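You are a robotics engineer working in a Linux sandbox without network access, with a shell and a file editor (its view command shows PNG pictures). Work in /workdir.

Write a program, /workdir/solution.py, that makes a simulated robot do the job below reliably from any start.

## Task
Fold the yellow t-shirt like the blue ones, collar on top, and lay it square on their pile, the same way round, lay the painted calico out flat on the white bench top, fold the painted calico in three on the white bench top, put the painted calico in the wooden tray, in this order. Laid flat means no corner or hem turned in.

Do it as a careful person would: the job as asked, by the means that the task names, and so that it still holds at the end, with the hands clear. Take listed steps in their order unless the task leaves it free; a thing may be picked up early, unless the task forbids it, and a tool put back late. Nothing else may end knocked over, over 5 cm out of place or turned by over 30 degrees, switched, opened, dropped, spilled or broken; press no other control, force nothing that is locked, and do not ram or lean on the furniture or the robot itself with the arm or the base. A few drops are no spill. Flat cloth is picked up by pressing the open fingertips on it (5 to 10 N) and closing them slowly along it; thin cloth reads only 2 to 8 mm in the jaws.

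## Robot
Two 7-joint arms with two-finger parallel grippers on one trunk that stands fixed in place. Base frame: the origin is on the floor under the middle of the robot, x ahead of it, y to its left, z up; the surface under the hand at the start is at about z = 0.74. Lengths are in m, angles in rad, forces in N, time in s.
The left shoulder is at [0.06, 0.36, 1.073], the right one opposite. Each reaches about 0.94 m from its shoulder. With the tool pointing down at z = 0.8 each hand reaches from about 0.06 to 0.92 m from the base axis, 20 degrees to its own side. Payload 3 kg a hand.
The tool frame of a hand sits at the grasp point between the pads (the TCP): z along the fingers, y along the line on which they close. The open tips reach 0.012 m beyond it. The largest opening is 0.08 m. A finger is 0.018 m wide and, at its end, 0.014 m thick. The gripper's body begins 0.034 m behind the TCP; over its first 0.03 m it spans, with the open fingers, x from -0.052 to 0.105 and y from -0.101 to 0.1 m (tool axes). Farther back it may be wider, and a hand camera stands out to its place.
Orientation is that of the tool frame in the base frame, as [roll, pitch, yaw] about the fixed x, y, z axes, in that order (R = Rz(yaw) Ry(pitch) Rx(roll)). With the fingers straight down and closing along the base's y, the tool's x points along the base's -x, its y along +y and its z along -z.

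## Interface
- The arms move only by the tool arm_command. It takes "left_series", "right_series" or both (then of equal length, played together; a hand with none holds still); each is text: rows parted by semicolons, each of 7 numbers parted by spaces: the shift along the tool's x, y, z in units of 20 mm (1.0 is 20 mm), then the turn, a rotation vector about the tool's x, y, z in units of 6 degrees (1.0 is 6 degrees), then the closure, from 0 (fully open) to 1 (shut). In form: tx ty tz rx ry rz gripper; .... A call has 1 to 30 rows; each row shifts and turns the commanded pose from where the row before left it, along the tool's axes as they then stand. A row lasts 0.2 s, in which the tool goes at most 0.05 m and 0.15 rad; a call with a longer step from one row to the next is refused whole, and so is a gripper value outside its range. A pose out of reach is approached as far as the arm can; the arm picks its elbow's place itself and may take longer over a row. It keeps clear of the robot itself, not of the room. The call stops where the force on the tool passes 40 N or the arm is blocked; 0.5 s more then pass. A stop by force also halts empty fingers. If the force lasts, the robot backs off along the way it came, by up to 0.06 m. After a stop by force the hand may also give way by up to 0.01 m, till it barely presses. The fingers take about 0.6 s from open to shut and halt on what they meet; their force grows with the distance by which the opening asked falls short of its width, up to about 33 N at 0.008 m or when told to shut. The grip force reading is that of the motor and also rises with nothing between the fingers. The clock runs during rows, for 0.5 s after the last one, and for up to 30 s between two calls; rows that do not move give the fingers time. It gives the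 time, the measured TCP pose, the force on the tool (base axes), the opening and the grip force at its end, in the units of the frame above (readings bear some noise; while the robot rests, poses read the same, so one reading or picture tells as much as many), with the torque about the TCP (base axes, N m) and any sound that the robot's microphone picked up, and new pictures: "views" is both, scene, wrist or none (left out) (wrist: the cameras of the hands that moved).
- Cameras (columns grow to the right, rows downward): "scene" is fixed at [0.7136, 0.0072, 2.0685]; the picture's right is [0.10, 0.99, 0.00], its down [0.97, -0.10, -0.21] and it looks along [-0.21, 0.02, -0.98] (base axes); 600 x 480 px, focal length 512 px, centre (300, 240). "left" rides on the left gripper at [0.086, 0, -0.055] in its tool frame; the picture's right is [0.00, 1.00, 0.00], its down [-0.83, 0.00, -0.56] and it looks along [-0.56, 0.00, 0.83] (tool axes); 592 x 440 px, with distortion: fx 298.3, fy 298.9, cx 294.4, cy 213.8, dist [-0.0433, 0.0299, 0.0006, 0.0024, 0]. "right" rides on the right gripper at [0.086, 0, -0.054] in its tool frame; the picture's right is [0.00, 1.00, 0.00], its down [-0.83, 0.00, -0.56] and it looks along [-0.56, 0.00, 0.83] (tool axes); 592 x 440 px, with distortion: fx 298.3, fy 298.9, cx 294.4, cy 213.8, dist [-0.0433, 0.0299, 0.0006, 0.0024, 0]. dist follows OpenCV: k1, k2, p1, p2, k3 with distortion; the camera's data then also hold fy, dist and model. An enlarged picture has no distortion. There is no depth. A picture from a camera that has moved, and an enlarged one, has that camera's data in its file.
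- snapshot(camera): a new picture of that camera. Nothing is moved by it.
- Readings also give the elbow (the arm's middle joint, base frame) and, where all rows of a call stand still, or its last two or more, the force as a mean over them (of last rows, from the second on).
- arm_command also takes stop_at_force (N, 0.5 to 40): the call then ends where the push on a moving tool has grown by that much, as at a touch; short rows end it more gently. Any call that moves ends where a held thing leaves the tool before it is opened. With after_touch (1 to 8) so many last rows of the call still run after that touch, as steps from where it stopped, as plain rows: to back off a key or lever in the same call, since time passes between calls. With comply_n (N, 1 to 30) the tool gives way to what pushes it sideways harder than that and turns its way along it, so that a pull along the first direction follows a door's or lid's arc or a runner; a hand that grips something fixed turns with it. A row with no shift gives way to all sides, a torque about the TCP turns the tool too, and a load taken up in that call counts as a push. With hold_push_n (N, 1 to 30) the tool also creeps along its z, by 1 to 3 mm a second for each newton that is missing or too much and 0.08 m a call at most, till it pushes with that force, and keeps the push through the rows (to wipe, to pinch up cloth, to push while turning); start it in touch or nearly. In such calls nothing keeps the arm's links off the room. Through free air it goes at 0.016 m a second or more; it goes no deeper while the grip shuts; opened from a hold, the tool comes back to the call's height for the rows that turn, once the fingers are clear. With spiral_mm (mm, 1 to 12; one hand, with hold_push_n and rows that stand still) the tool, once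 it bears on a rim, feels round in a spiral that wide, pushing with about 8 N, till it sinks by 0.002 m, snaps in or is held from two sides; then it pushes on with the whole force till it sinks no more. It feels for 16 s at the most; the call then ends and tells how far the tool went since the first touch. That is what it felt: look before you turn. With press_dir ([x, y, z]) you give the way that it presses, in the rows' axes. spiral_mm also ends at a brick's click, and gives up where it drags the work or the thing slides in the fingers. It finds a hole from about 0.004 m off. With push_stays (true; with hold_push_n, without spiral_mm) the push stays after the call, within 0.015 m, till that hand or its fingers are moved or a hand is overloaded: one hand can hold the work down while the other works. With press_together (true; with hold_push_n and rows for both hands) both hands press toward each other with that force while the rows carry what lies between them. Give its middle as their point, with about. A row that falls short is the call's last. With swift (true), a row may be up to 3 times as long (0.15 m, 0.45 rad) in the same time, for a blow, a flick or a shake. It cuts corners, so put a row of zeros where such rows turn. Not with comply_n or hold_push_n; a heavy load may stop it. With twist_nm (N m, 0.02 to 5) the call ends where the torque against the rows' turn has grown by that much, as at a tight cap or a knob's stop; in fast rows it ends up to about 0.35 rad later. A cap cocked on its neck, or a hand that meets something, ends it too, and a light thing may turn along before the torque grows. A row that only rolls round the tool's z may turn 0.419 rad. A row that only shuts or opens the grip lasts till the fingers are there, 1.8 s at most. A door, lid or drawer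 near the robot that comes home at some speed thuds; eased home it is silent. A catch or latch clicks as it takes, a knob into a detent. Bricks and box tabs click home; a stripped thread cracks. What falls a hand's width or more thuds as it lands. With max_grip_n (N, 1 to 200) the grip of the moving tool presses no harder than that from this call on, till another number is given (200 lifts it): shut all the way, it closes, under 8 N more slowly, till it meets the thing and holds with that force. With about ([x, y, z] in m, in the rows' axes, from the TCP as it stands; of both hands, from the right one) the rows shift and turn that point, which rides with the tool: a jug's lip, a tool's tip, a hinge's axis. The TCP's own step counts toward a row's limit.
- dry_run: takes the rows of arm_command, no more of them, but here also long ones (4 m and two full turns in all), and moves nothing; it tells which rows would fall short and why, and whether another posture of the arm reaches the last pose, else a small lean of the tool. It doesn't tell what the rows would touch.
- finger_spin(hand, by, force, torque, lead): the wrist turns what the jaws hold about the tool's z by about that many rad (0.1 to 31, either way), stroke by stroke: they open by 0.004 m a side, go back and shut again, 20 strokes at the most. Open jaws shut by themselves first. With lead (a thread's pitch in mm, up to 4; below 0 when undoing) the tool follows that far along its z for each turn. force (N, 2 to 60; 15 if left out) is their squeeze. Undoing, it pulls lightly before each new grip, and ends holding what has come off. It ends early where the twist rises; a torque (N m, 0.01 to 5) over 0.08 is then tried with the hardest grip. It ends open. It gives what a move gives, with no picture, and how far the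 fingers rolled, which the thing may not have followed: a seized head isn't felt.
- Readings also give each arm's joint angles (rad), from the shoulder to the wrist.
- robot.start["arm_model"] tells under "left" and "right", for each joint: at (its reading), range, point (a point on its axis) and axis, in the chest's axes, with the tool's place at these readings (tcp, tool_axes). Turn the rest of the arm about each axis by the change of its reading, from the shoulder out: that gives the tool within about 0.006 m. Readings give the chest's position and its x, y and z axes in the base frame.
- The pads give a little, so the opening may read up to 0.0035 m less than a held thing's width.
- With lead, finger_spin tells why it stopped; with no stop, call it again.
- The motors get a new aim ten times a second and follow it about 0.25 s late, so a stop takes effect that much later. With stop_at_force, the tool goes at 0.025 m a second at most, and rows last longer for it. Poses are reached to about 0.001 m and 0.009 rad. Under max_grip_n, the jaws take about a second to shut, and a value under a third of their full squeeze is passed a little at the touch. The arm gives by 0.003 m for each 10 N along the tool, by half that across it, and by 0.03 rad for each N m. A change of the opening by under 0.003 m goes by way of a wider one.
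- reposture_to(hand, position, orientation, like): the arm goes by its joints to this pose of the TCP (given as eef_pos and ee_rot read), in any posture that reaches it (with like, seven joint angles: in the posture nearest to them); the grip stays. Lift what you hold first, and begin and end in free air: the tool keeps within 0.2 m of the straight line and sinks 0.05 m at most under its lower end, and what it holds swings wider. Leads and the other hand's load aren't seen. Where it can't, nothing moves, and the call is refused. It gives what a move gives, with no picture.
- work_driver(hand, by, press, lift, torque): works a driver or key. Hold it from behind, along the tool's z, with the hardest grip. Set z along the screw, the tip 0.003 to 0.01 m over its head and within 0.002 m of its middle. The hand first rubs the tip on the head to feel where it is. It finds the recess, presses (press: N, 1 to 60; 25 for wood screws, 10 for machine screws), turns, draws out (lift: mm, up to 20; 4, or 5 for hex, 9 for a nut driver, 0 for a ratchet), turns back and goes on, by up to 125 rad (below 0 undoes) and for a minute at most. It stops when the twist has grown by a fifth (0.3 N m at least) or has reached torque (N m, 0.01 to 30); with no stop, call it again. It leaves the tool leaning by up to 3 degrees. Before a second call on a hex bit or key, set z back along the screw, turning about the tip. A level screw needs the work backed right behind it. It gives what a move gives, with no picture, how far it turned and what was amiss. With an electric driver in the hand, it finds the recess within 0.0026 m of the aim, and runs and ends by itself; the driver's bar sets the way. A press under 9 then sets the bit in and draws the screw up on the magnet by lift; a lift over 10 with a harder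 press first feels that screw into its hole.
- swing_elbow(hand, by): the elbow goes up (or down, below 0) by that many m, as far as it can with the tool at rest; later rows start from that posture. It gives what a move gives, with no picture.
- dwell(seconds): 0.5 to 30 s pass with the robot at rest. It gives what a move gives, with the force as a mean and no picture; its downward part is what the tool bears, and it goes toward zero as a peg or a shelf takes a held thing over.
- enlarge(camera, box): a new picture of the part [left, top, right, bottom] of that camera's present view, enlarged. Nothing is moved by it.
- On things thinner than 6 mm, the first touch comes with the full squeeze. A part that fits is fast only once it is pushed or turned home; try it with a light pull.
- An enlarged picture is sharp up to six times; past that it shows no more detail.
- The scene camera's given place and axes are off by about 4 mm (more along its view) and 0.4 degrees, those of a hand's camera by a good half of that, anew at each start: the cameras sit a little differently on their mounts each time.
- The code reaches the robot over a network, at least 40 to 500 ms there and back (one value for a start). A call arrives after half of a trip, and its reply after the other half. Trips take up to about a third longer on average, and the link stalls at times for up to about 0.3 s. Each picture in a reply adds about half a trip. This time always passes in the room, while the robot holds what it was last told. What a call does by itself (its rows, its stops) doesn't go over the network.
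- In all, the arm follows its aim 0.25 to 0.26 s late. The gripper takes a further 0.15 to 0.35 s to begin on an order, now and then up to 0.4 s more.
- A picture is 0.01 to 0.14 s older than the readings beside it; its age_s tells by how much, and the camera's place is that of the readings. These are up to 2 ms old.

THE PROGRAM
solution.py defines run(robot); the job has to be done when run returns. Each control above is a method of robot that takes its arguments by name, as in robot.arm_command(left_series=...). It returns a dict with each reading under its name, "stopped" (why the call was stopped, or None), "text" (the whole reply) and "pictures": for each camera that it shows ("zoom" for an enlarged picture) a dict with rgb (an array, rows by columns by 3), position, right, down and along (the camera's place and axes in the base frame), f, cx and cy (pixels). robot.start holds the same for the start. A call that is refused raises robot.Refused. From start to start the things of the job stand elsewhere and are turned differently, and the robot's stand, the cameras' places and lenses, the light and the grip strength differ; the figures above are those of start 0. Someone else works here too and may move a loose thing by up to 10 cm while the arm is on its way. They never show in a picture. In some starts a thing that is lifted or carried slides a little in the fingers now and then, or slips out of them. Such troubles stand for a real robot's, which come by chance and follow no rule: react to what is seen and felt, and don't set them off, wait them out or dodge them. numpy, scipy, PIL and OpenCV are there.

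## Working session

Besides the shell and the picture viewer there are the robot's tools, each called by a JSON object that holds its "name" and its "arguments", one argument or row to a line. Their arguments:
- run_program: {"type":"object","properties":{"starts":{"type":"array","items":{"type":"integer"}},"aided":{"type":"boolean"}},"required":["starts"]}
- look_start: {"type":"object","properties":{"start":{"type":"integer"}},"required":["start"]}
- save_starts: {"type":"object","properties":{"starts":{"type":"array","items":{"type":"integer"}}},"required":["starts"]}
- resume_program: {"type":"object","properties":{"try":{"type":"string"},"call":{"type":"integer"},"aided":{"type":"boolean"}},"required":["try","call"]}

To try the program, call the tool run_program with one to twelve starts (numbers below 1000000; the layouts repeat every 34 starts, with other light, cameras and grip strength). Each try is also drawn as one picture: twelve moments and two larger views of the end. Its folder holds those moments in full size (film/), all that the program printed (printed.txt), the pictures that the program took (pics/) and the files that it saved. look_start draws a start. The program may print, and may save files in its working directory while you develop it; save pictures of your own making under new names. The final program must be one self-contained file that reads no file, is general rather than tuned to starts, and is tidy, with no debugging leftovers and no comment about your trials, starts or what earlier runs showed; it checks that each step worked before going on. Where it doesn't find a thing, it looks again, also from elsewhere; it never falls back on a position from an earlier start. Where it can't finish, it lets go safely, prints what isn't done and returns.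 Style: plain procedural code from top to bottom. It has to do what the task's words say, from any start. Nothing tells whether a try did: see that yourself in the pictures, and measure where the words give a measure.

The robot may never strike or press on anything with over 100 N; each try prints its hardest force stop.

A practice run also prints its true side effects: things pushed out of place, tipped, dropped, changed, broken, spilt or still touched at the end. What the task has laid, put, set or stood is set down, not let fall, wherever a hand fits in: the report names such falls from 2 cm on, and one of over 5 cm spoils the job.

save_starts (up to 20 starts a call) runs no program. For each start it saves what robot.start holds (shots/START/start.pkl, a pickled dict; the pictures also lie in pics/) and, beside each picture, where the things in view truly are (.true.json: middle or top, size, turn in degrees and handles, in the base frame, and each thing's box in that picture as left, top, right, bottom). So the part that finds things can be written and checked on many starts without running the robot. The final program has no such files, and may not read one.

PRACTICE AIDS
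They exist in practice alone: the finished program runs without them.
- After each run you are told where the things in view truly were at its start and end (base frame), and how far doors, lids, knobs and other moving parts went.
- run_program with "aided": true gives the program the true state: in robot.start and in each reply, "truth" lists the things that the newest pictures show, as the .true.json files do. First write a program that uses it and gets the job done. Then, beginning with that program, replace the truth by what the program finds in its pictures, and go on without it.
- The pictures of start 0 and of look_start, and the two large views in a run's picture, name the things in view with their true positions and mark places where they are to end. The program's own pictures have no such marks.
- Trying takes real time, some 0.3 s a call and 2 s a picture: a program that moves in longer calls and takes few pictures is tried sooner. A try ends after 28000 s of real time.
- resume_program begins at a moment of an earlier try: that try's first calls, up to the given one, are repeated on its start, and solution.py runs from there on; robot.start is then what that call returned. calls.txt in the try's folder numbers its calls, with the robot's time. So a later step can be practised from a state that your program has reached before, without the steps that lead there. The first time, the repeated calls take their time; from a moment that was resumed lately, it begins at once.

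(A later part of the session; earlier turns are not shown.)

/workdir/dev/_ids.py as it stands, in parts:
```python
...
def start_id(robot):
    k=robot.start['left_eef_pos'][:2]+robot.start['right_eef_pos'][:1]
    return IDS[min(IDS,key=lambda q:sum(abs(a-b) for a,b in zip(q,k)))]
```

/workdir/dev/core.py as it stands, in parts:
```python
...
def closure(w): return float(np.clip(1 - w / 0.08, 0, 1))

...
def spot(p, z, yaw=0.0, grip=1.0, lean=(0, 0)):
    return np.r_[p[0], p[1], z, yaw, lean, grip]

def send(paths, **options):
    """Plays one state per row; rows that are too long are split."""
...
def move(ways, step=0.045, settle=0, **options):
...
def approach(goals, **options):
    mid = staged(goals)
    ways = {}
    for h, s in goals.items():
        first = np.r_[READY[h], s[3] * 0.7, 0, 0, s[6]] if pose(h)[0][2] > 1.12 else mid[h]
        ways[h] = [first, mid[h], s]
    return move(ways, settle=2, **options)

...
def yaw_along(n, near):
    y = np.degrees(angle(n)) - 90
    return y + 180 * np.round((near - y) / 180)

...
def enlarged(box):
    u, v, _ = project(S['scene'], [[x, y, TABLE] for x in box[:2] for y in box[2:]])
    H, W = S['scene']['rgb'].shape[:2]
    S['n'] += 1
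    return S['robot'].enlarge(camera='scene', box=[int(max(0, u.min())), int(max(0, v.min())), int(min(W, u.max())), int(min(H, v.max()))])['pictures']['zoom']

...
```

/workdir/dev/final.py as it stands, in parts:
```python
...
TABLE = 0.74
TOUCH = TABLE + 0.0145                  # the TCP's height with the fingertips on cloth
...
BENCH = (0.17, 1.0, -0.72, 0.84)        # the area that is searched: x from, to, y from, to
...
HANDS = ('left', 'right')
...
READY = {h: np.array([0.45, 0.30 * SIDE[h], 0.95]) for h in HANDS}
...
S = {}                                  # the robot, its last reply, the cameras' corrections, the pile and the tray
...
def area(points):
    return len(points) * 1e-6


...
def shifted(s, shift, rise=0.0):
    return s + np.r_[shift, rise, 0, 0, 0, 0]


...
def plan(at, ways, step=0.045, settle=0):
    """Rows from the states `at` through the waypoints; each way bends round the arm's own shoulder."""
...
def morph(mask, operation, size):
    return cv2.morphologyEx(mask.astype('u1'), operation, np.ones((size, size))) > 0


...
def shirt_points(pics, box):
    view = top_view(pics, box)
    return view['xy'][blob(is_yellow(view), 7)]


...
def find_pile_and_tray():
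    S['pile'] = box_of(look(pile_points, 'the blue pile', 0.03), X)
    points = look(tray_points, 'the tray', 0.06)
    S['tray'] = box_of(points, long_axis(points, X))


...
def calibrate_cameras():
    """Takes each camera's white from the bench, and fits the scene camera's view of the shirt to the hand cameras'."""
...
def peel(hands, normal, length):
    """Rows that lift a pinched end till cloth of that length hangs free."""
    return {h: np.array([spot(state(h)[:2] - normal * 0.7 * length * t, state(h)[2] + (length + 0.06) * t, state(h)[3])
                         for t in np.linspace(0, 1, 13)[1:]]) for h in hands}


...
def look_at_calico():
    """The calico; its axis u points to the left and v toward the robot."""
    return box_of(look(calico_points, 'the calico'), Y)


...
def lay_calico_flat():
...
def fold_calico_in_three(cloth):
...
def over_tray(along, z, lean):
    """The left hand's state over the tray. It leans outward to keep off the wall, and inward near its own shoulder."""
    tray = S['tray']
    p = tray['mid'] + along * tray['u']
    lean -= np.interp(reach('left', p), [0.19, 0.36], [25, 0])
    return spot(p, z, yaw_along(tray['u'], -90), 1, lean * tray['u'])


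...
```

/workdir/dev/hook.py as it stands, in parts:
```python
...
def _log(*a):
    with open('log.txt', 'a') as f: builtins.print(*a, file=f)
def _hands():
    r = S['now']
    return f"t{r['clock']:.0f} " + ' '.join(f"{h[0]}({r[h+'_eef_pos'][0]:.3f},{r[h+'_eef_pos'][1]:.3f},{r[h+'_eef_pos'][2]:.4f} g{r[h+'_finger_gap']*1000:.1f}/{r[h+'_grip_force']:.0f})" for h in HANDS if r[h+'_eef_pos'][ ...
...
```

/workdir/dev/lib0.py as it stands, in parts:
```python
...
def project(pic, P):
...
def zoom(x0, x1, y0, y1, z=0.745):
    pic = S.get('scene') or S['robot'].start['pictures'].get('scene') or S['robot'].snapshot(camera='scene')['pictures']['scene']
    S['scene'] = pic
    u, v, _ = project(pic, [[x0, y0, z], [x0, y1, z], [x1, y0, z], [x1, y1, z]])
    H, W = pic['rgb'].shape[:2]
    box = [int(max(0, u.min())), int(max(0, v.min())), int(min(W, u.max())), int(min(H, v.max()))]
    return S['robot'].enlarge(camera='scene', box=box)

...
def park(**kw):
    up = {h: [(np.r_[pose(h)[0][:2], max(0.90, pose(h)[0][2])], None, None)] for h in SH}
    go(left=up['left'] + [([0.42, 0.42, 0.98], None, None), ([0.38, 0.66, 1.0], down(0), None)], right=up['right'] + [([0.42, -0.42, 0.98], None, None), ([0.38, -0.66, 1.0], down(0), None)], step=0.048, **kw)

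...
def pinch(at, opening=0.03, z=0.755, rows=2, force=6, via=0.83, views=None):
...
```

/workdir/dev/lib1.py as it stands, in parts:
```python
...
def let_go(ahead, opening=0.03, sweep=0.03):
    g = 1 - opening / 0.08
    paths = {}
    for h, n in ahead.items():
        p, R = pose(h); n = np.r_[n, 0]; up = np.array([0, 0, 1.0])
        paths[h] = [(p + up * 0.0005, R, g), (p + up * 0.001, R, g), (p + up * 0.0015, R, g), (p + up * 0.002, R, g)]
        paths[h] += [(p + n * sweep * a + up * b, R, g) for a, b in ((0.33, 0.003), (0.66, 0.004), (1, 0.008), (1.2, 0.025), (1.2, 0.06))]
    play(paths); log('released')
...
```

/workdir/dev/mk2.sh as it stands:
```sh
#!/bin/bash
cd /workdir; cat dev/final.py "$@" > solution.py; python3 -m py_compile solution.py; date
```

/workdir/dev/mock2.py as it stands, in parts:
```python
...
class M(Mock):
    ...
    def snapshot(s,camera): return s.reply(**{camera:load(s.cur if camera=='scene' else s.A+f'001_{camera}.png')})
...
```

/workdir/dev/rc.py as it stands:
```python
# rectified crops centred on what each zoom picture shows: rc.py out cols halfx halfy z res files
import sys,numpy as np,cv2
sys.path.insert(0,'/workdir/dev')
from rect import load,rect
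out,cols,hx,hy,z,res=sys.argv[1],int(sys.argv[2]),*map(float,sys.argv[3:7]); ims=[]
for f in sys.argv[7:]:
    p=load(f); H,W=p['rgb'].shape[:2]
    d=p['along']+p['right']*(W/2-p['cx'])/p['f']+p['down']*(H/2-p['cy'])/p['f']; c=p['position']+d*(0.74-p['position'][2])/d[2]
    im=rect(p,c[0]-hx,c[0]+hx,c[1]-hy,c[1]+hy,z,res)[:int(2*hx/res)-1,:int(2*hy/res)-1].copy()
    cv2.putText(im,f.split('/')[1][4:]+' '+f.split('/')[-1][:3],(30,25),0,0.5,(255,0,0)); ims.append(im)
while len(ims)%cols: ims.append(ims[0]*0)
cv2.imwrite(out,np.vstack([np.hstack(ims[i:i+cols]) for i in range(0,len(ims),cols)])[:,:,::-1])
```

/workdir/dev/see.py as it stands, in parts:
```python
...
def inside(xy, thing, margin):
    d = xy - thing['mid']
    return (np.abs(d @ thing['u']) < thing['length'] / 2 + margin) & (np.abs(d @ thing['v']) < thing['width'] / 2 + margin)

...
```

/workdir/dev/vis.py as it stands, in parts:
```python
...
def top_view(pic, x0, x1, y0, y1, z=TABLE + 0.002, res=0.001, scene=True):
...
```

```bash
cd /workdir && grep -n '' runs/019_start14/calls.txt | sed -n 48,62p | cut -c1-300; cat runs/019_start23/log.txt | sed -n 20,40p; grep -h 'pinch t1[0-3]\|carry t1[0-4]' runs/019_*/log.txt
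```

```text
48:48 102.7 s enlarge
49:49 108.3 s arm_command
50:50 108.3 s snapshot
51:51 108.4 s snapshot
52:52 110.9 s arm_command
53:53 119.4 s arm_command
54:54 123.2 s arm_command
55:55 124.3 s arm_command
56:56 127.0 s arm_command
57:57 131.8 s arm_command
58:58 131.8 s snapshot
59:59 132.1 s enlarge
60:60 137.3 s arm_command
61:61 139.4 s arm_command
62:62 146.0 s arm_command
look shirt (0.529,0.139) a-1.2 L0.432/0.445 W0.183/0.188 A0.0788
press t116 l(0.668,0.041,0.7582 g59.7/1) r(0.388,0.041,0.7568 g59.2/0)
look shirt (0.526,0.044) a0.8 L0.434/0.444 W0.180/0.186 A0.0779
edge l 0
edge r -2
pinch t138 l(0.318,0.109,0.7562 g4.4/10) r(0.320,-0.025,0.7561 g3.2/33)
carry t143 l(0.717,0.116,0.7683 g4.4/10) r(0.721,-0.021,0.7694 g3.2/33)
look shirt (0.638,0.046) a1.6 L0.217/0.221 W0.182/0.184 A0.0392
press t170 r(0.481,0.041,0.7634 g80.2/0)
look packet (0.477,0.034) a0.7 L0.218/0.221 W0.183/0.185 A0.0400
edge l 2
edge r 0
!SEND stopped in row 12 (right hand): the held thing left the tool; the commanded pose is now th t189 l(0.577,0.103,0.7592 g22.9/2) r(0.575,-0.031,0.7588 g21.2/2)
pinch t195 l(0.579,0.103,0.7609 g7.8/14) r(0.575,-0.031,0.7601 g7.5/28)
follow [ 0.35  -0.302]
carry t208 l(0.273,-0.236,0.8149 g7.3/11) r(0.282,-0.371,0.8153 g7.5/27)
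look laid_packet (0.346,-0.307) a0.7 L0.220/0.222 W0.187/0.194 A0.0403
look calico (0.654,-0.385) a79.4 L0.418/0.434 W0.268/0.282 A0.1107
press t238 r(0.644,0.171,0.7539 g60.2/0)
look calico (0.675,0.011) a86.9 L0.419/0.435 W0.268/0.282 A0.1137
press t258 l(0.450,0.217,0.7539 g59.9/0) r(0.451,-0.003,0.7536 g60.2/0)
pinch t120 l(0.330,0.106,0.7565 g3.2/38) r(0.326,-0.027,0.7562 g3.4/38)
carry t125 l(0.728,0.109,0.7705 g3.2/38) r(0.724,-0.022,0.7662 g3.4/38)
pinch t123 l(0.324,0.105,0.7561 g3.2/10) r(0.321,-0.028,0.7564 g3.5/25)
carry t128 l(0.723,0.112,0.7699 g3.2/10) r(0.720,-0.022,0.7678 g3.3/25)
pinch t119 l(0.324,0.107,0.7567 g3.2/44) r(0.321,-0.027,0.7563 g3.0/44)
carry t124 l(0.645,0.108,0.8623 g3.2/44) r(0.642,-0.026,0.8613 g3.0/45)
pinch t132 l(0.324,0.143,0.7564 g3.7/37) r(0.326,0.008,0.7561 g3.7/36)
carry t137 l(0.723,0.138,0.7684 g3.7/37) r(0.724,0.002,0.7681 g3.7/37)
pinch t131 l(0.331,0.109,0.7562 g3.5/26) r(0.326,-0.027,0.7561 g3.5/26)
carry t136 l(0.729,0.108,0.7714 g3.4/26) r(0.724,-0.026,0.7705 g3.2/26)
pinch t139 l(0.322,0.107,0.7563 g3.4/11) r(0.323,-0.027,0.7561 g2.8/38)
carry t144 l(0.722,0.109,0.7690 g3.4/11) r(0.722,-0.025,0.7690 g2.8/38)
pinch t121 l(0.324,0.109,0.7563 g4.0/22) r(0.323,-0.028,0.7562 g7.8/2)
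carry t126 l(0.723,0.112,0.7702 g4.0/22) r(0.724,-0.029,0.7680 g3.4/22)
pinch t138 l(0.318,0.109,0.7562 g4.4/10) r(0.320,-0.025,0.7561 g3.2/33)
carry t143 l(0.717,0.116,0.7683 g4.4/10) r(0.721,-0.021,0.7694 g3.2/33)
pinch t121 l(0.321,0.145,0.7563 g3.7/8) r(0.320,0.012,0.7563 g3.4/31)
carry t126 l(0.715,0.146,0.7675 g3.7/8) r(0.715,0.011,0.7659 g3.4/31)
pinch t137 l(0.319,0.110,0.7557 g3.4/10) r(0.316,-0.027,0.7561 g3.0/40)
carry t142 l(0.719,0.110,0.7681 g3.3/10) r(0.717,-0.026,0.7688 g3.0/40)
pinch t132 l(0.328,0.184,0.7562 g3.8/37) r(0.326,0.048,0.7564 g3.4/36)
carry t137 l(0.729,0.190,0.7675 g3.8/37) r(0.727,0.051,0.7658 g3.3/37)
pinch t125 l(0.332,0.109,0.7565 g3.0/41) r(0.333,-0.026,0.7562 g3.6/29)
carry t131 l(0.727,0.111,0.7697 g3.0/40) r(0.730,-0.027,0.7675 g3.6/28)
```

```bash
cd /workdir && cat > dev/x_common.py <<'E'

def setup(robot):
    S.update(robot=robot, now=robot.start, grip={h: closure(robot.start[h + '_finger_gap']) for h in HANDS},
             warp=np.eye(2, 3), white={camera: np.array([0.09, 0.16]) for camera in HANDS + ('scene',)})
    calibrate_cameras(); find_pile_and_tray()
def toss_shirt():
    P = shirt_points([snapshot('scene')], BENCH); m = P.mean(0)
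    for k in range(3):
        if pinch({'left': (m + 0.02 * Y + 0.03 * X, Y, 0)}, lambda v: v['ok'], False, 0.025, 0.025, 2): break
    hy = min(S['tray']['mid'][1] + 0.04, 0.58)
    move({'left': [spot(m + 0.06 * Y, 1.08), spot((0.82, hy), 1.08, 0, 1, (15, 0)), spot((0.82, hy), 0.80, 0, 1, (15, 0)), spot((0.82, hy), 0.81, 0, 0, (15, 0))]}, settle=3)
def shot(cam, name):
    cv2.imwrite(name + '.jpg', snapshot(cam)['rgb'][:, :, ::-1])
def crop(mid, name, z=TABLE + 0.008):
    box = (mid[0] - 0.19, mid[0] + 0.19, mid[1] - 0.13, mid[1] + 0.13)
    pic = enlarged(snapshot('scene'), box)
    xy = np.dstack(np.meshgrid(np.arange(box[0], box[1], 0.001)[:379], np.arange(box[2], box[3], 0.001)[:259], indexing='ij'))
    u, v, _ = project(pic, np.dstack([xy @ S['warp'][:, :2].T + S['warp'][:, 2], np.full(xy.shape[:2], z)]))
    rgb = cv2.remap(np.ascontiguousarray(pic['rgb']), (u - 0.5).astype('f4'), (v - 0.5).astype('f4'), cv2.INTER_LINEAR)
    cv2.imwrite(name + '.png', rgb[::-1, ::-1, ::-1])
    return top_view([pic], box, z)
E
cat > dev/x1.py <<'E'

TR = [dict(off=0, rows=7), dict(off=0.015, rows=7), dict(off=0.03, rows=7), dict(off=0, rows=4),
      dict(off=0.045, rows=7), dict(off=0.02, rows=7, bite=0.045)]
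STARTS = [4, 5, 6, 8, 11, 18, 0, 32, 20, 22, 27, 33]
def painted(view, cloth):
    m = inside(view['xy'], cloth, -0.004)
    back = np.median(view['light'][m])
    p = morph(m & ((view['red'] < -0.15) | (view['light'] > back + 0.22)), cv2.MORPH_OPEN, 5)
    return view['xy'][p], area(view['xy'][m & (view['red'] < -0.15)])
def trial(cloth, T, k, last):
    real = S['tray']
    if not last:
        S['tray'] = dict(real, mid=np.array([0.52, 0.2 if cloth['mid'][1] < 0.1 else 0.0]), u=X, v=Y)
    tray = S['tray']; bite = T.get('bite', 0.06)
    end = cloth['mid'] + cloth['width'] / 2 * cloth['v'] - T['off'] * cloth['u']
    move({'right': [np.r_[READY['right'], 60, 0, 0, 0], spot((0.55, -0.24), 0.95, 90, 0, (0, 35))]})
    ok = pinch({'left': (end, cloth['v'], -90)}, is_coloured, False, thick=0.003, bite=bite, margin=0.015, rows=T['rows'], tilt=2)
    if ok:
        shot('left', f'k{k}_a_left')
        hang = cloth['width'] - bite; far = cloth['width'] / 2 - 0.002
        lift = peel(['left'], cloth['v'], hang)
        across = plan({'left': lift['left'][-1]}, {'left': [over_tray(far, TOUCH + hang + 0.07, 35)]}, 0.025, 7)
        down = {'left': np.array([over_tray(far - (hang + 0.008) * t, TOUCH + (0.011 if last else 0.006) + (hang + 0.012) * (1 - t),
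                                            35 * max(0, 1 - 2 * t)) for t in np.linspace(0, 1, 20)])}
        for leg, n in ((lift, 'b'), (across, 'c'), (down, 'd')):
            send(leg); _log('leg', n, _hands())
            for c in HANDS: shot(c, f'k{k}_{n}_{c}')
        let_go({'left': -tray['u']}, sweep=0.035)
    S['tray'] = real
    park()
    if last:
        crop(tray['mid'], f'k{k}_e'); return
    cloth = look_at_calico()
    for j in range(2):
        P, blue = painted(crop(cloth['mid'], f'k{k}_{"ef"[j]}'), cloth)
        _log('painted', k, j, round(area(P) * 1e4, 1), round(blue * 1e4, 1))
        if blue < 3e-4 or j == 1: break
        u, v = cloth['u'], cloth['v']; h = (0.003, 0.005, 0.007)[(S['i'] + k) % 3]
        p = (np.percentile(P @ u, 95) + 0.02) * u + np.median(P @ v) * v
        s = spot(p, TABLE + 0.012 + h, yaw_along(v, -90), 0)
        approach({'left': shifted(s, (0, 0), 0.03)})
        move({'left': [s, shifted(s, -0.095 * u), shifted(s, -0.11 * u, 0.03)]}, step=0.015); _log('stroke', h)
        cloth = look_at_calico()
    return cloth
def run(robot):
    i = S['i'] = STARTS.index(start_id(robot))
    setup(robot); toss_shirt()
    cloth = fold_calico_in_three(lay_calico_flat())
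    crop(cloth['mid'], 'folded')
    for k in range(3):
        T = TR[(i + (0, 2, 1)[k] + 3 * (k == 2)) % 6]; _log('variant', k, T)
        cloth = trial(cloth, T, k, k == 2)
    _log('end', _hands(), round(_time.time() - _t0))
E
bash dev/mk2.sh dev/hook.py dev/_ids.py dev/x_common.py dev/x1.py; cat dev/mock2.py | head -60
```

```text
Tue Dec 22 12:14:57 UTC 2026
import sys,os,glob; sys.path.insert(0,'/workdir/dev')
from mock import *
class M(Mock):
    def __init__(s,st):
        Mock.__init__(s,st,0); s.A=f'/workdir/runs/012_start{st}/pics/'; s.B=f'/workdir/runs/015_start{st}/pics/'; s.cur=s.A+'005_scene.png'
    def arm_command(s,**k):
        s.R='/workdir/runs/007_start1/pics/'; r=Mock.arm_command(s,**k); 
        for h in ('left','right'): s.r[h+'_finger_gap']=max(s.r[h+'_finger_gap'],0.0045)
        return s.reply()
    def snapshot(s,camera): return s.reply(**{camera:load(s.cur if camera=='scene' else s.A+f'001_{camera}.png')})
    def enlarge(s,camera,box): return s.reply(zoom=load(s.cur))
os.makedirs('/tmp/mock',exist_ok=True); os.chdir('/tmp/mock')
if os.path.exists('log.txt'): os.remove('log.txt')
g={}; exec(compile(open('/workdir/solution.py').read(),'solution.py','exec'),g)
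m=M(0); A,B=m.A,m.B
seq=[A+'005_scene']*3+[A+x+'_zoom' for x in ('017','024','035')]+[A+'005_scene']+[A+x+'_zoom' for x in ('035','035','035','035','046','055','066')]+[A+'005_scene']+[B+x+'_zoom' for x in ('025','032','032','032','032','032','032','032','042','053','115','115')]
seq=[A+'005_scene']*3+[A+x+'_zoom' for x in ('017','024','035')]+[A+'005_scene']+[A+x+'_zoom' for x in ('035','035','035','035','046','055','066')]+[A+'005_scene']+[B+x+'_zoom' for x in ('025','032','042','053','115','115')]
it=iter(seq); lk=g['look']
def look(*a):
    m.cur=next(it)+'.png'; return lk(*a)
g['look']=look; g['edge_shift']=lambda *a: 0.001
wp=g['work_place']; g['work_place']=lambda: (wp(), np.array([0.493,0.05]))[1]
try: g['run'](m)
except Exception: traceback.print_exc()
print(open('log.txt').read())
```

```bash
cd /workdir && python3 -m pyflakes solution.py 2>&1 | head; grep -c . solution.py
```

```text
python3.13: No module named pyflakes
863
```

{"name": "run_program", "arguments": {
  "starts": [4,5,6,8,11,18,0,32,20,22,27,33]
}}

```text
start 4: the program ran to its end; ended at 269 s after 128 calls; force stops 0; side effects: none; picture: runs/020_start4/film.png
truly, at the start (base frame, m): yellow t-shirt middle [0.512, 0.134, 0.742]; painted calico middle [0.712, -0.326, 0.741]; white bench top top [0.597, 0.1, 0.74], turned -90.0 degrees; calico tray top [0.467, 0.525, 0.745], turned 0.0 degrees; folded blue t-shirt middle [0.404, -0.272, 0.771], turned -86.0 degrees; folded blue t-shirt middle [0.404, -0.267, 0.75], turned -89.0 degrees; wooden tray middle [0.467, 0.525, 0.752], turned 0.0 degrees
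truly, at the end (base frame, m): yellow t-shirt middle [0.831, 0.564, 0.772]; painted calico middle [0.472, 0.529, 0.754]; white bench top top [0.597, 0.1, 0.74], turned -90.0 degrees; calico tray top [0.467, 0.525, 0.745], turned 0.0 degrees

start 5: the program ran to its end; ended at 237 s after 114 calls; force stops 0; side effects: none; picture: runs/020_start5/film.png
truly, at the start (base frame, m): yellow t-shirt middle [0.516, 0.088, 0.742]; painted calico middle [0.699, -0.347, 0.741]; white bench top top [0.597, 0.05, 0.74], turned -90.0 degrees; calico tray top [0.467, 0.475, 0.745], turned 0.0 degrees; folded blue t-shirt middle [0.405, -0.328, 0.771], turned -88.0 degrees; folded blue t-shirt middle [0.404, -0.324, 0.75], turned -91.0 degrees; wooden tray middle [0.467, 0.475, 0.752], turned 0.0 degrees
truly, at the end (base frame, m): yellow t-shirt middle [0.825, 0.505, 0.767]; painted calico middle [0.521, 0.441, 0.762]; white bench top top [0.597, 0.05, 0.74], turned -90.0 degrees; calico tray top [0.467, 0.475, 0.745], turned 0.0 degrees

start 6: the program ran to its end; ended at 290 s after 131 calls; force stops 1, the hardest at 40 N; side effects: none; picture: runs/020_start6/film.png
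truly, at the start (base frame, m): yellow t-shirt middle [0.478, 0.12, 0.742]; painted calico middle [0.686, -0.32, 0.741]; white bench top top [0.547, 0.1, 0.74], turned -90.0 degrees; calico tray top [0.425, 0.549, 0.745], turned -165.0 degrees; folded blue t-shirt middle [0.353, -0.278, 0.771], turned -92.0 degrees; folded blue t-shirt middle [0.352, -0.277, 0.75], turned -95.0 degrees
truly, at the end (base frame, m): yellow t-shirt middle [0.819, 0.573, 0.769]; painted calico middle [0.457, 0.574, 0.759]; white bench top top [0.547, 0.1, 0.74], turned -90.0 degrees; calico tray top [0.425, 0.549, 0.745], turned -165.0 degrees

start 8: the program ran to its end; ended at 349 s after 136 calls; force stops 0; side effects: none; picture: runs/020_start8/film.png
truly, at the start (base frame, m): yellow t-shirt middle [0.588, 0.147, 0.742]; painted calico middle [0.767, -0.295, 0.741]; white bench top top [0.647, 0.1, 0.74], turned -90.0 degrees; calico tray top [0.517, 0.525, 0.745], turned 0.0 degrees; folded blue t-shirt middle [0.46, -0.263, 0.771], turned -86.0 degrees; folded blue t-shirt middle [0.461, -0.258, 0.75], turned -89.0 degrees
truly, at the end (base frame, m): yellow t-shirt middle [0.825, 0.545, 0.77]; painted calico middle [0.517, 0.533, 0.75]; white bench top top [0.647, 0.1, 0.74], turned -90.0 degrees; calico tray top [0.517, 0.525, 0.745], turned 0.0 degrees

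start 11: the program ran to its end; ended at 286 s after 114 calls; force stops 0; side effects: none; picture: runs/020_start11/film.png
truly, at the start (base frame, m): yellow t-shirt middle [0.566, 0.044, 0.742]; painted calico middle [0.754, -0.382, 0.741]; white bench top top [0.647, 0.0, 0.74], turned -90.0 degrees; calico tray top [0.517, 0.425, 0.745], turned 0.0 degrees; folded blue t-shirt middle [0.449, -0.383, 0.771], turned -90.0 degrees; folded blue t-shirt middle [0.448, -0.381, 0.75], turned -93.0 degrees
truly, at the end (base frame, m): yellow t-shirt middle [0.829, 0.458, 0.766]; painted calico middle [0.52, 0.435, 0.75]; white bench top top [0.647, 0.0, 0.74], turned -90.0 degrees; calico tray top [0.517, 0.425, 0.745], turned 0.0 degrees

start 18: the program ran to its end; ended at 278 s after 130 calls; force stops 0; side effects: none; picture: runs/020_start18/film.png
truly, at the start (base frame, m): yellow t-shirt middle [0.458, 0.136, 0.742]; painted calico middle [0.694, -0.327, 0.741]; white bench top top [0.547, 0.1, 0.74], turned -90.0 degrees; calico tray top [0.417, 0.525, 0.745], turned 0.0 degrees; folded blue t-shirt middle [0.357, -0.261, 0.771], turned -89.0 degrees; folded blue t-shirt middle [0.356, -0.258, 0.75], turned -91.0 degrees; wooden tray middle [0.417, 0.525, 0.752], turned 0.0 degrees
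truly, at the end (base frame, m): yellow t-shirt middle [0.819, 0.562, 0.767]; painted calico middle [0.415, 0.532, 0.751]; white bench top top [0.547, 0.1, 0.74], turned -90.0 degrees; calico tray top [0.417, 0.525, 0.745], turned 0.0 degrees

start 0: the program ran to its end; ended at 291 s after 136 calls; force stops 0; side effects: none; picture: runs/020_start0/film.png
truly, at the start (base frame, m): yellow t-shirt middle [0.478, 0.02, 0.742]; painted calico middle [0.676, -0.444, 0.741]; white bench top top [0.547, 0.0, 0.74], turned -90.0 degrees; calico tray top [0.384, 0.477, 0.745], turned -3.0 degrees; folded blue t-shirt middle [0.354, -0.372, 0.771], turned -93.0 degrees; folded blue t-shirt middle [0.353, -0.371, 0.75], turned -95.0 degrees
truly, at the end (base frame, m): yellow t-shirt middle [0.821, 0.514, 0.769]; painted calico middle [0.408, 0.5, 0.756]; white bench top top [0.547, 0.0, 0.74], turned -90.0 degrees; calico tray top [0.384, 0.477, 0.745], turned -3.0 degrees

start 32: the program ran to its end; ended at 262 s after 114 calls; force stops 0; side effects: none; picture: runs/020_start32/film.png
truly, at the start (base frame, m): yellow t-shirt middle [0.562, 0.145, 0.742]; painted calico middle [0.753, -0.316, 0.741]; white bench top top [0.647, 0.1, 0.74], turned -90.0 degrees; calico tray top [0.517, 0.525, 0.745], turned 0.0 degrees; folded blue t-shirt middle [0.459, -0.234, 0.771], turned -91.0 degrees; folded blue t-shirt middle [0.457, -0.233, 0.75], turned -94.0 degrees; wooden tray middle [0.517, 0.525, 0.752], turned 0.0 degrees
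truly, at the end (base frame, m): yellow t-shirt middle [0.829, 0.552, 0.766]; painted calico middle [0.514, 0.513, 0.75]; white bench top top [0.647, 0.1, 0.74], turned -90.0 degrees; calico tray top [0.517, 0.525, 0.745], turned 0.0 degrees

start 20: the program ran to its end; ended at 300 s after 129 calls; force stops 0; side effects: none; picture: runs/020_start20/film.png
truly, at the start (base frame, m): yellow t-shirt middle [0.443, 0.133, 0.742]; painted calico middle [0.65, -0.325, 0.741]; white bench top top [0.547, 0.1, 0.74], turned -90.0 degrees; calico tray top [0.417, 0.525, 0.745], turned 0.0 degrees; folded blue t-shirt middle [0.353, -0.249, 0.771], turned -85.0 degrees; folded blue t-shirt middle [0.354, -0.243, 0.75], turned -88.0 degrees; wooden tray middle [0.417, 0.525, 0.752], turned 0.0 degrees
truly, at the end (base frame, m): yellow t-shirt middle [0.816, 0.563, 0.768]; painted calico middle [0.415, 0.506, 0.753]; white bench top top [0.547, 0.1, 0.74], turned -90.0 degrees; calico tray top [0.417, 0.525, 0.745], turned 0.0 degrees

start 22: the program ran to its end; ended at 264 s after 115 calls; force stops 0; side effects: none; picture: runs/020_start22/film.png
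truly, at the start (base frame, m): yellow t-shirt middle [0.581, 0.032, 0.742]; painted calico middle [0.702, -0.435, 0.741]; white bench top top [0.597, 0.0, 0.74], turned -90.0 degrees; calico tray top [0.467, 0.425, 0.745], turned 0.0 degrees; folded blue t-shirt middle [0.401, -0.366, 0.771], turned -92.0 degrees; folded blue t-shirt middle [0.4, -0.365, 0.75], turned -95.0 degrees; wooden tray middle [0.467, 0.425, 0.752], turned 0.0 degrees
truly, at the end (base frame, m): yellow t-shirt middle [0.823, 0.456, 0.768]; painted calico middle [0.462, 0.431, 0.75]; white bench top top [0.597, 0.0, 0.74], turned -90.0 degrees; calico tray top [0.467, 0.425, 0.745], turned 0.0 degrees

start 27: the program ran to its end; ended at 243 s after 115 calls; force stops 0; side effects: none; picture: runs/020_start27/film.png
truly, at the start (base frame, m): yellow t-shirt middle [0.521, 0.085, 0.742]; painted calico middle [0.716, -0.336, 0.741]; white bench top top [0.597, 0.05, 0.74], turned -90.0 degrees; calico tray top [0.467, 0.475, 0.745], turned 0.0 degrees; folded blue t-shirt middle [0.405, -0.313, 0.771], turned -89.0 degrees; folded blue t-shirt middle [0.403, -0.31, 0.75], turned -91.0 degrees; wooden tray middle [0.467, 0.475, 0.752], turned 0.0 degrees
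truly, at the end (base frame, m): yellow t-shirt middle [0.82, 0.513, 0.77]; painted calico middle [0.473, 0.486, 0.75]; white bench top top [0.597, 0.05, 0.74], turned -90.0 degrees; calico tray top [0.467, 0.475, 0.745], turned 0.0 degrees

start 33: the program ran to its end; ended at 324 s after 130 calls; force stops 0; side effects: none; picture: runs/020_start33/film.png
truly, at the start (base frame, m): yellow t-shirt middle [0.561, 0.131, 0.742]; painted calico middle [0.766, -0.333, 0.741]; white bench top top [0.647, 0.1, 0.74], turned -90.0 degrees; calico tray top [0.517, 0.525, 0.745], turned 0.0 degrees; folded blue t-shirt middle [0.455, -0.263, 0.771], turned -89.0 degrees; folded blue t-shirt middle [0.453, -0.26, 0.75], turned -91.0 degrees; wooden tray middle [0.517, 0.525, 0.752], turned 0.0 degrees
truly, at the end (base frame, m): yellow t-shirt middle [0.821, 0.548, 0.768]; painted calico middle [0.509, 0.517, 0.752]; white bench top top [0.647, 0.1, 0.74], turned -90.0 degrees; calico tray top [0.517, 0.525, 0.745], turned 0.0 degrees
```

```bash
cd /workdir; ls runs/020_start4; for s in 4 5 6 8 11 18 0 32 20 22 27 33; do echo == $s; grep -E 'variant|painted|stroke|^!|leg d' runs/020_start$s/log.txt | sed -E 's/ r\(.*//; s/t[0-9]+ l\([-0-9.,]+//' | tr -d "'{}" | cut -c1-110| tr '\n' ';'; echo; done
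cat > dev/grid.py <<'E'
# grid.py out run names(comma) scale starts : rows = names, columns = starts
import sys,os,cv2,numpy as np
out,run,names,sc=sys.argv[1:5]; rows=[]; sh=None
G=[[cv2.imread(f'runs/{run}_start{s}/{n}') if os.path.exists(f'runs/{run}_start{s}/{n}') else None for s in sys.argv[5:]] for n in names.split(',')]
for n,r in zip(names.split(','),G):
    sh=next((i.shape for i in r if i is not None),sh); o=[]
    for s,i in zip(sys.argv[5:],r):
        i=cv2.resize(np.zeros(sh,'u1') if i is None else i,None,fx=float(sc),fy=float(sc),interpolation=cv2.INTER_AREA)
        cv2.putText(i,s+' '+n[:-4],(3,14),0,0.45,(0,0,255),1); o.append(i)
    rows.append(np.hstack(o))
w=max(r.shape[1] for r in rows)
cv2.imwrite(out,np.vstack([np.pad(r,((0,0),(0,w-r.shape[1]),(0,0))) for r in rows]))
E
python3 dev/grid.py v1.png 020 folded.png,k0_e.png,k0_f.png,k1_e.png,k1_f.png,k2_e.png 0.55 4 5 6 8 11 18 0 32 20 22 27 33
```

```text
calls.txt
film
film.png
folded.png
k0_a_left.jpg
k0_b_left.jpg
k0_b_right.jpg
k0_c_left.jpg
k0_c_right.jpg
k0_d_left.jpg
k0_d_right.jpg
k0_e.png
k0_f.png
k1_a_left.jpg
k1_b_left.jpg
k1_b_right.jpg
k1_c_left.jpg
k1_c_right.jpg
k1_d_left.jpg
k1_d_right.jpg
k1_e.png
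k1_f.png
k2_a_left.jpg
k2_b_left.jpg
k2_b_right.jpg
k2_c_left.jpg
k2_c_right.jpg
k2_d_left.jpg
k2_d_right.jpg
k2_e.png
log.txt
pics
printed.txt
solution.py
== 4
variant 0 off: 0, rows: 7;leg d  g5.6/28);painted 0 0 13.8 14.1;stroke 0.003;painted 0 1 13.8 14.1;variant 1 off: 0.03, rows: 7;leg d  g7.1/22);painted 1 0 19.5 20.4;stroke 0.005;painted 1 1 18.6 18.3;variant 2 off: 0.045, rows: 7;leg d  g3.7/40);
== 5
variant 0 off: 0.015, rows: 7;leg d  g4.9/13);painted 0 0 0.2 1.3;variant 1 off: 0, rows: 4;leg d  g3.5/21);painted 1 0 0.0 0.0;variant 2 off: 0.02, rows: 7, bite: 0.045;leg d  g2.2/2);
== 6
variant 0 off: 0.03, rows: 7;leg d  g4.5/36);painted 0 0 25.8 25.3;stroke 0.007;painted 0 1 26.2 25.3;variant 1 off: 0.045, rows: 7;!SEND stopped in row 10 (left hand): the force on the tool passed its limit at 40 N (the reading  g53.9/0);leg d  g3.7/9);painted 1 0 2.4 4.0;stroke 0.003;painted 1 1 24.7 26.9;variant 2 off: 0, rows: 7;leg d  g3.5/35);
== 8
!PINCH  g49.5/0);variant 0 off: 0, rows: 4;leg d  g6.0/21);painted 0 0 29.9 29.7;stroke 0.003;painted 0 1 28.5 28.6;variant 1 off: 0.02, rows: 7, bite: 0.045;leg d  g5.0/40);painted 1 0 26.5 26.5;stroke 0.005;painted 1 1 24.5 24.6;variant 2 off: 0.015, rows: 7;leg d  g5.4/40);
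== 11
variant 0 off: 0.045, rows: 7;leg d  g5.0/6);painted 0 0 0.0 0.0;variant 1 off: 0, rows: 7;leg d  g4.8/5);painted 1 0 0.0 0.0;variant 2 off: 0.03, rows: 7;leg d  g5.7/4);
== 18
variant 0 off: 0.02, rows: 7, bite: 0.045;leg d  g4.1/27);painted 0 0 17.9 15.0;stroke 0.007;painted 0 1 17.2 14.9;variant 1 off: 0.015, rows: 7;leg d  g4.5/27);painted 1 0 31.7 31.8;stroke 0.003;painted 1 1 29.4 29.8;variant 2 off: 0, rows: 4;leg d  g5.4/27);
== 0
!REACH right (row 5: the arm would meet the other arm; short by 0.007 m and 0.0 rad);!SEND None  g30.3/0);!REACH right (row 2: the arm would meet the other arm; short by 0.021 m and 0.0 rad);!SEND None  g30.3/0);!REACH right (row 1: the arm would meet the other arm; short by 0.027 m and 0.0 rad);!SEND None  g30.3/0);!REACH left  (row 6: the arm would meet the other arm; short by 0.018 m and 0.0 rad);!SEND None  g30.3/0);!REACH right (row 1: the arm would meet the other arm; short by 0.035 m and 0.0 rad);!SEND None  g30.3/0);variant 0 off: 0, rows: 7;leg d  g5.3/33);painted 0 0 17.2 14.4;stroke 0.003;painted 0 1 14.2 14.4;variant 1 off: 0.03, rows: 7;leg d  g4.8/33);painted 1 0 25.5 25.5;stroke 0.005;painted 1 1 21.6 21.7;variant 2 off: 0.045, rows: 7;leg d  g2.8/33);
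== 32
variant 0 off: 0.015, rows: 7;leg d  g4.0/29);painted 0 0 0.0 0.0;variant 1 off: 0, rows: 4;leg d  g3.7/28);painted 1 0 0.0 0.0;variant 2 off: 0.02, rows: 7, bite: 0.045;leg d  g3.8/28);
== 20
variant 0 off: 0.03, rows: 7;leg d  g4.2/38);painted 0 0 16.9 17.1;stroke 0.007;painted 0 1 16.1 16.4;variant 1 off: 0.045, rows: 7;leg d  g4.5/38);painted 1 0 22.8 20.2;stroke 0.003;painted 1 1 21.9 19.8;variant 2 off: 0, rows: 7;leg d  g4.0/38);
== 22
variant 0 off: 0, rows: 4;leg d  g7.1/12);painted 0 0 0.0 0.0;variant 1 off: 0.02, rows: 7, bite: 0.045;leg d  g12.7/19);painted 1 0 0.0 0.0;variant 2 off: 0.015, rows: 7;leg d  g6.5/9);
== 27
!SEND stopped in row 14 (right hand): the held thing left the tool; the commanded pose is now th  g6.4/0);variant 0 off: 0.045, rows: 7;leg d  g4.9/5);painted 0 0 0.0 0.0;variant 1 off: 0, rows: 7;leg d  g8.1/23);painted 1 0 0.0 0.0;variant 2 off: 0.03, rows: 7;leg d  g5.6/31);
== 33
variant 0 off: 0.02, rows: 7, bite: 0.045;leg d  g11.2/26);painted 0 0 38.8 35.0;stroke 0.007;painted 0 1 27.6 27.7;variant 1 off: 0.015, rows: 7;leg d  g5.3/32);painted 1 0 27.5 27.5;stroke 0.003;painted 1 1 26.5 26.6;variant 2 off: 0, rows: 4;leg d  g4.3/31);
```

View /workdir/v1.png

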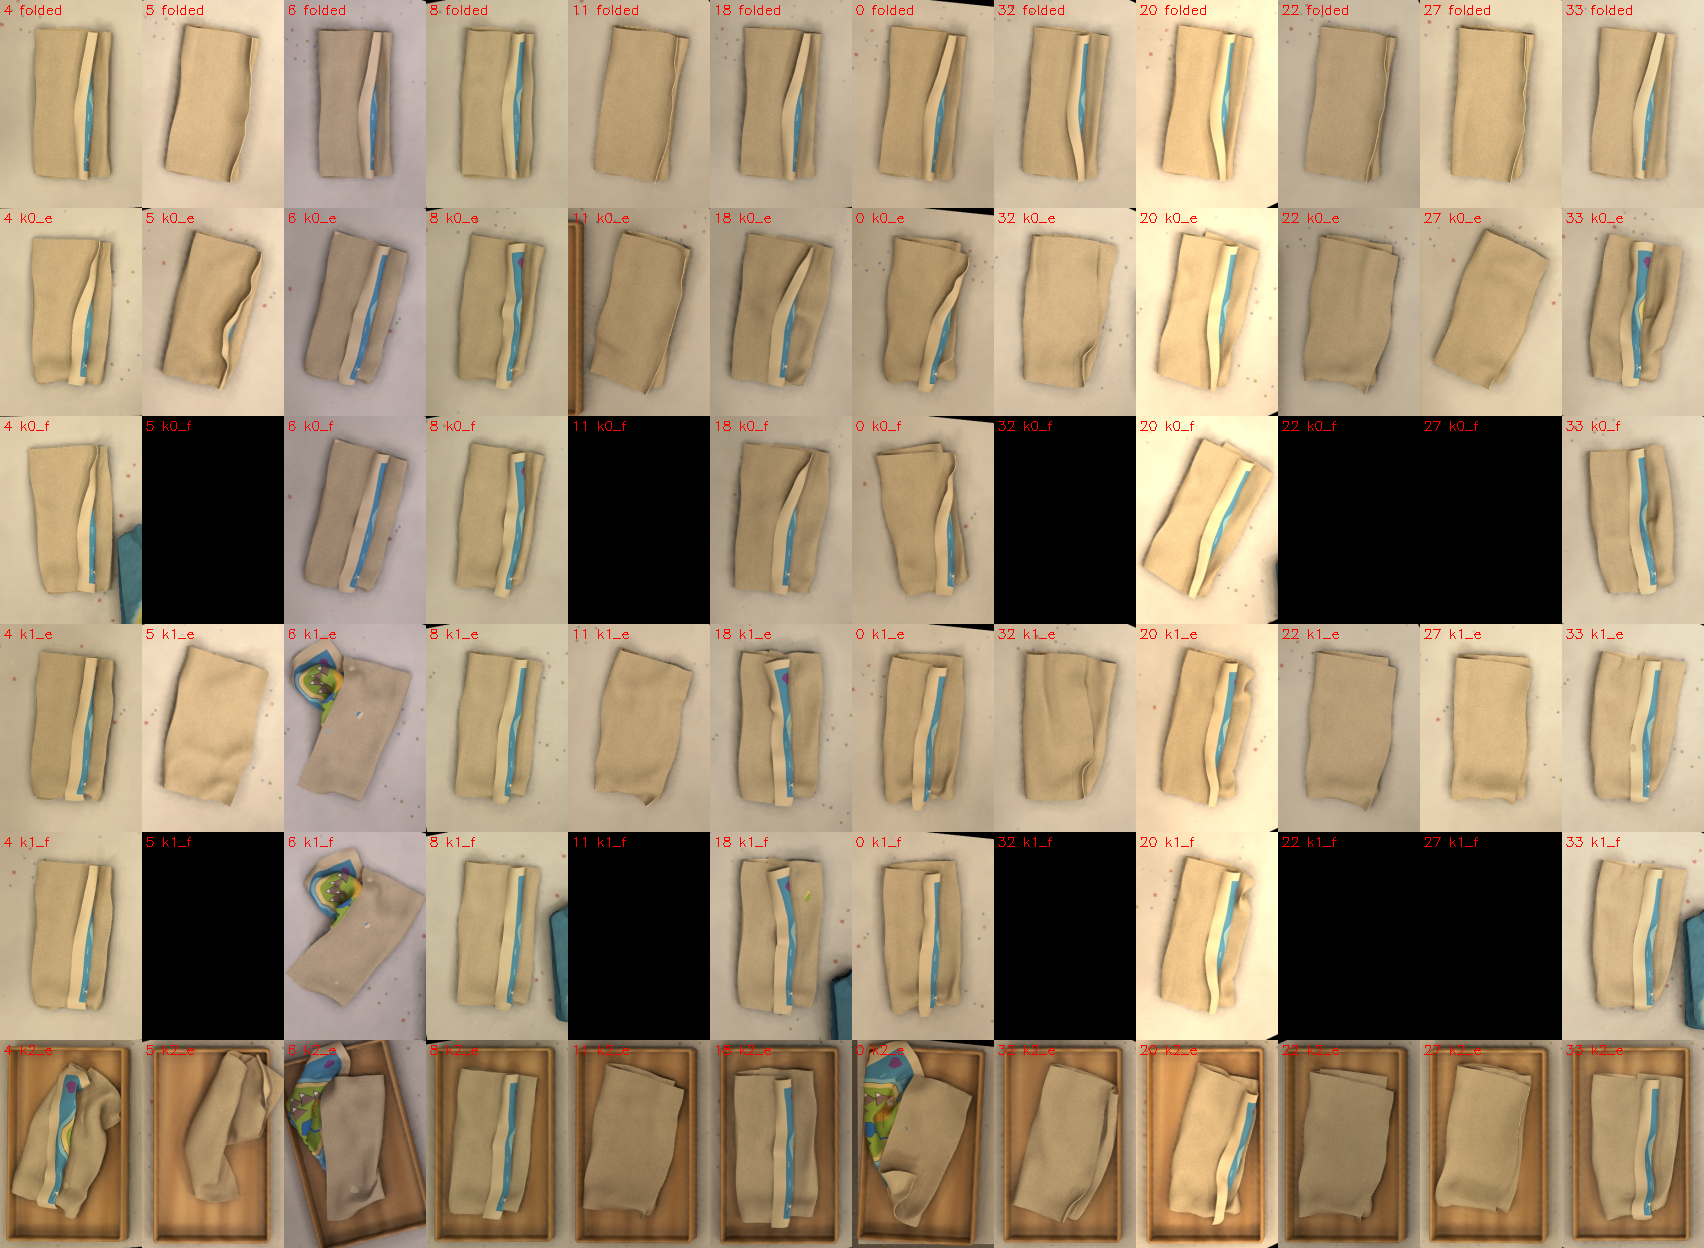

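```bash
cd /workdir
python3 - <<'E'
import glob,subprocess,re
fs=[]
for s in [4,5,6,8,11,18,0,32,20,22,27,33]:
    d=f'runs/020_start{s}'; zs=sorted(glob.glob(d+'/pics/*zoom.png'))[1:]; ls=[l for l in open(d+'/log.txt') if l.startswith('look')]
    fs.append([z for z,l in zip(zs,ls) if re.search('look calico.*L0\.2[6-9]',l)][0])
subprocess.run(['python3','dev/rc.py','v1.png','6','0.17','0.18','0.745','0.0013']+fs)
E
python3 dev/grid.py v2.png 020 k0_a_left.jpg,k0_b_right.jpg,k0_c_right.jpg,k0_d_left.jpg 0.55 22 4 5 32; cat runs/020_start0/log.txt | sed -n 8,40p
```

```text
look calico (0.678,0.013) a88.0 L0.419/0.434 W0.268/0.282 A0.1137
press t67 l(0.451,0.159,0.7537 g59.8/0) r(0.452,-0.059,0.7537 g60.1/0)
look calico (0.492,0.049) a89.7 L0.416/0.430 W0.267/0.282 A0.1129
edge l 2
edge r 3
pinch t86 l(0.609,-0.150,0.7537 g2.4/32) r(0.371,-0.156,0.7538 g2.5/33)
carry t90 l(0.609,0.034,0.7554 g2.4/32) r(0.371,0.039,0.7577 g2.5/33)
look calico (0.496,0.084) a87.2 L0.280/0.289 W0.270/0.279 A0.0762
edge l 1
edge r 1
pinch t118 l(0.615,0.201,0.7537 g2.4/33) r(0.382,0.208,0.7537 g2.1/33)
carry t122 l(0.604,-0.007,0.7591 g2.4/33) r(0.371,0.009,0.7600 g2.1/33)
!REACH right (row 5: the arm would meet the other arm; short by 0.007 m and 0.0 rad)
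!SEND None t125 l(0.603,-0.018,0.7609 g30.3/0) r(0.372,0.005,0.7624 g29.4/0)
!REACH right (row 2: the arm would meet the other arm; short by 0.021 m and 0.0 rad)
!SEND None t126 l(0.603,-0.020,0.8184 g30.3/0) r(0.373,0.004,0.7970 g29.4/0)
!REACH right (row 1: the arm would meet the other arm; short by 0.027 m and 0.0 rad)
!SEND None t127 l(0.604,-0.020,0.8185 g30.3/0) r(0.373,0.005,0.8109 g29.4/0)
!REACH left  (row 6: the arm would meet the other arm; short by 0.018 m and 0.0 rad)
!SEND None t129 l(0.559,0.073,0.8997 g30.3/0) r(0.372,0.005,0.8108 g29.4/0)
!REACH right (row 1: the arm would meet the other arm; short by 0.035 m and 0.0 rad)
!SEND None t130 l(0.560,0.072,0.8996 g30.3/0) r(0.373,0.005,0.8107 g29.4/0)
look calico (0.493,0.017) a83.6 L0.132/0.144 W0.275/0.279 A0.0368
variant 0 {'off': 0, 'rows': 7}
edge l -2
pinch t159 l(0.383,0.029,0.7546 g6.3/15) r(0.550,-0.241,0.9498 g80.1/0)
leg b t162 l(0.532,0.012,1.0245 g6.2/13) r(0.550,-0.241,0.9497 g80.1/0)
leg c t166 l(0.658,0.200,1.0427 g6.2/13) r(0.550,-0.241,0.9497 g80.1/0)
leg d t171 l(0.431,0.201,0.7577 g5.3/33) r(0.550,-0.241,0.9498 g80.1/0)
look calico (0.516,0.195) a85.4 L0.128/0.144 W0.267/0.280 A0.0345
painted 0 0 17.2 14.4
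stroke 0.003
look calico (0.500,0.126) a100.3 L0.129/0.147 W0.268/0.281 A0.0347<stdin>:5: SyntaxWarning: invalid escape sequence '\.'
```

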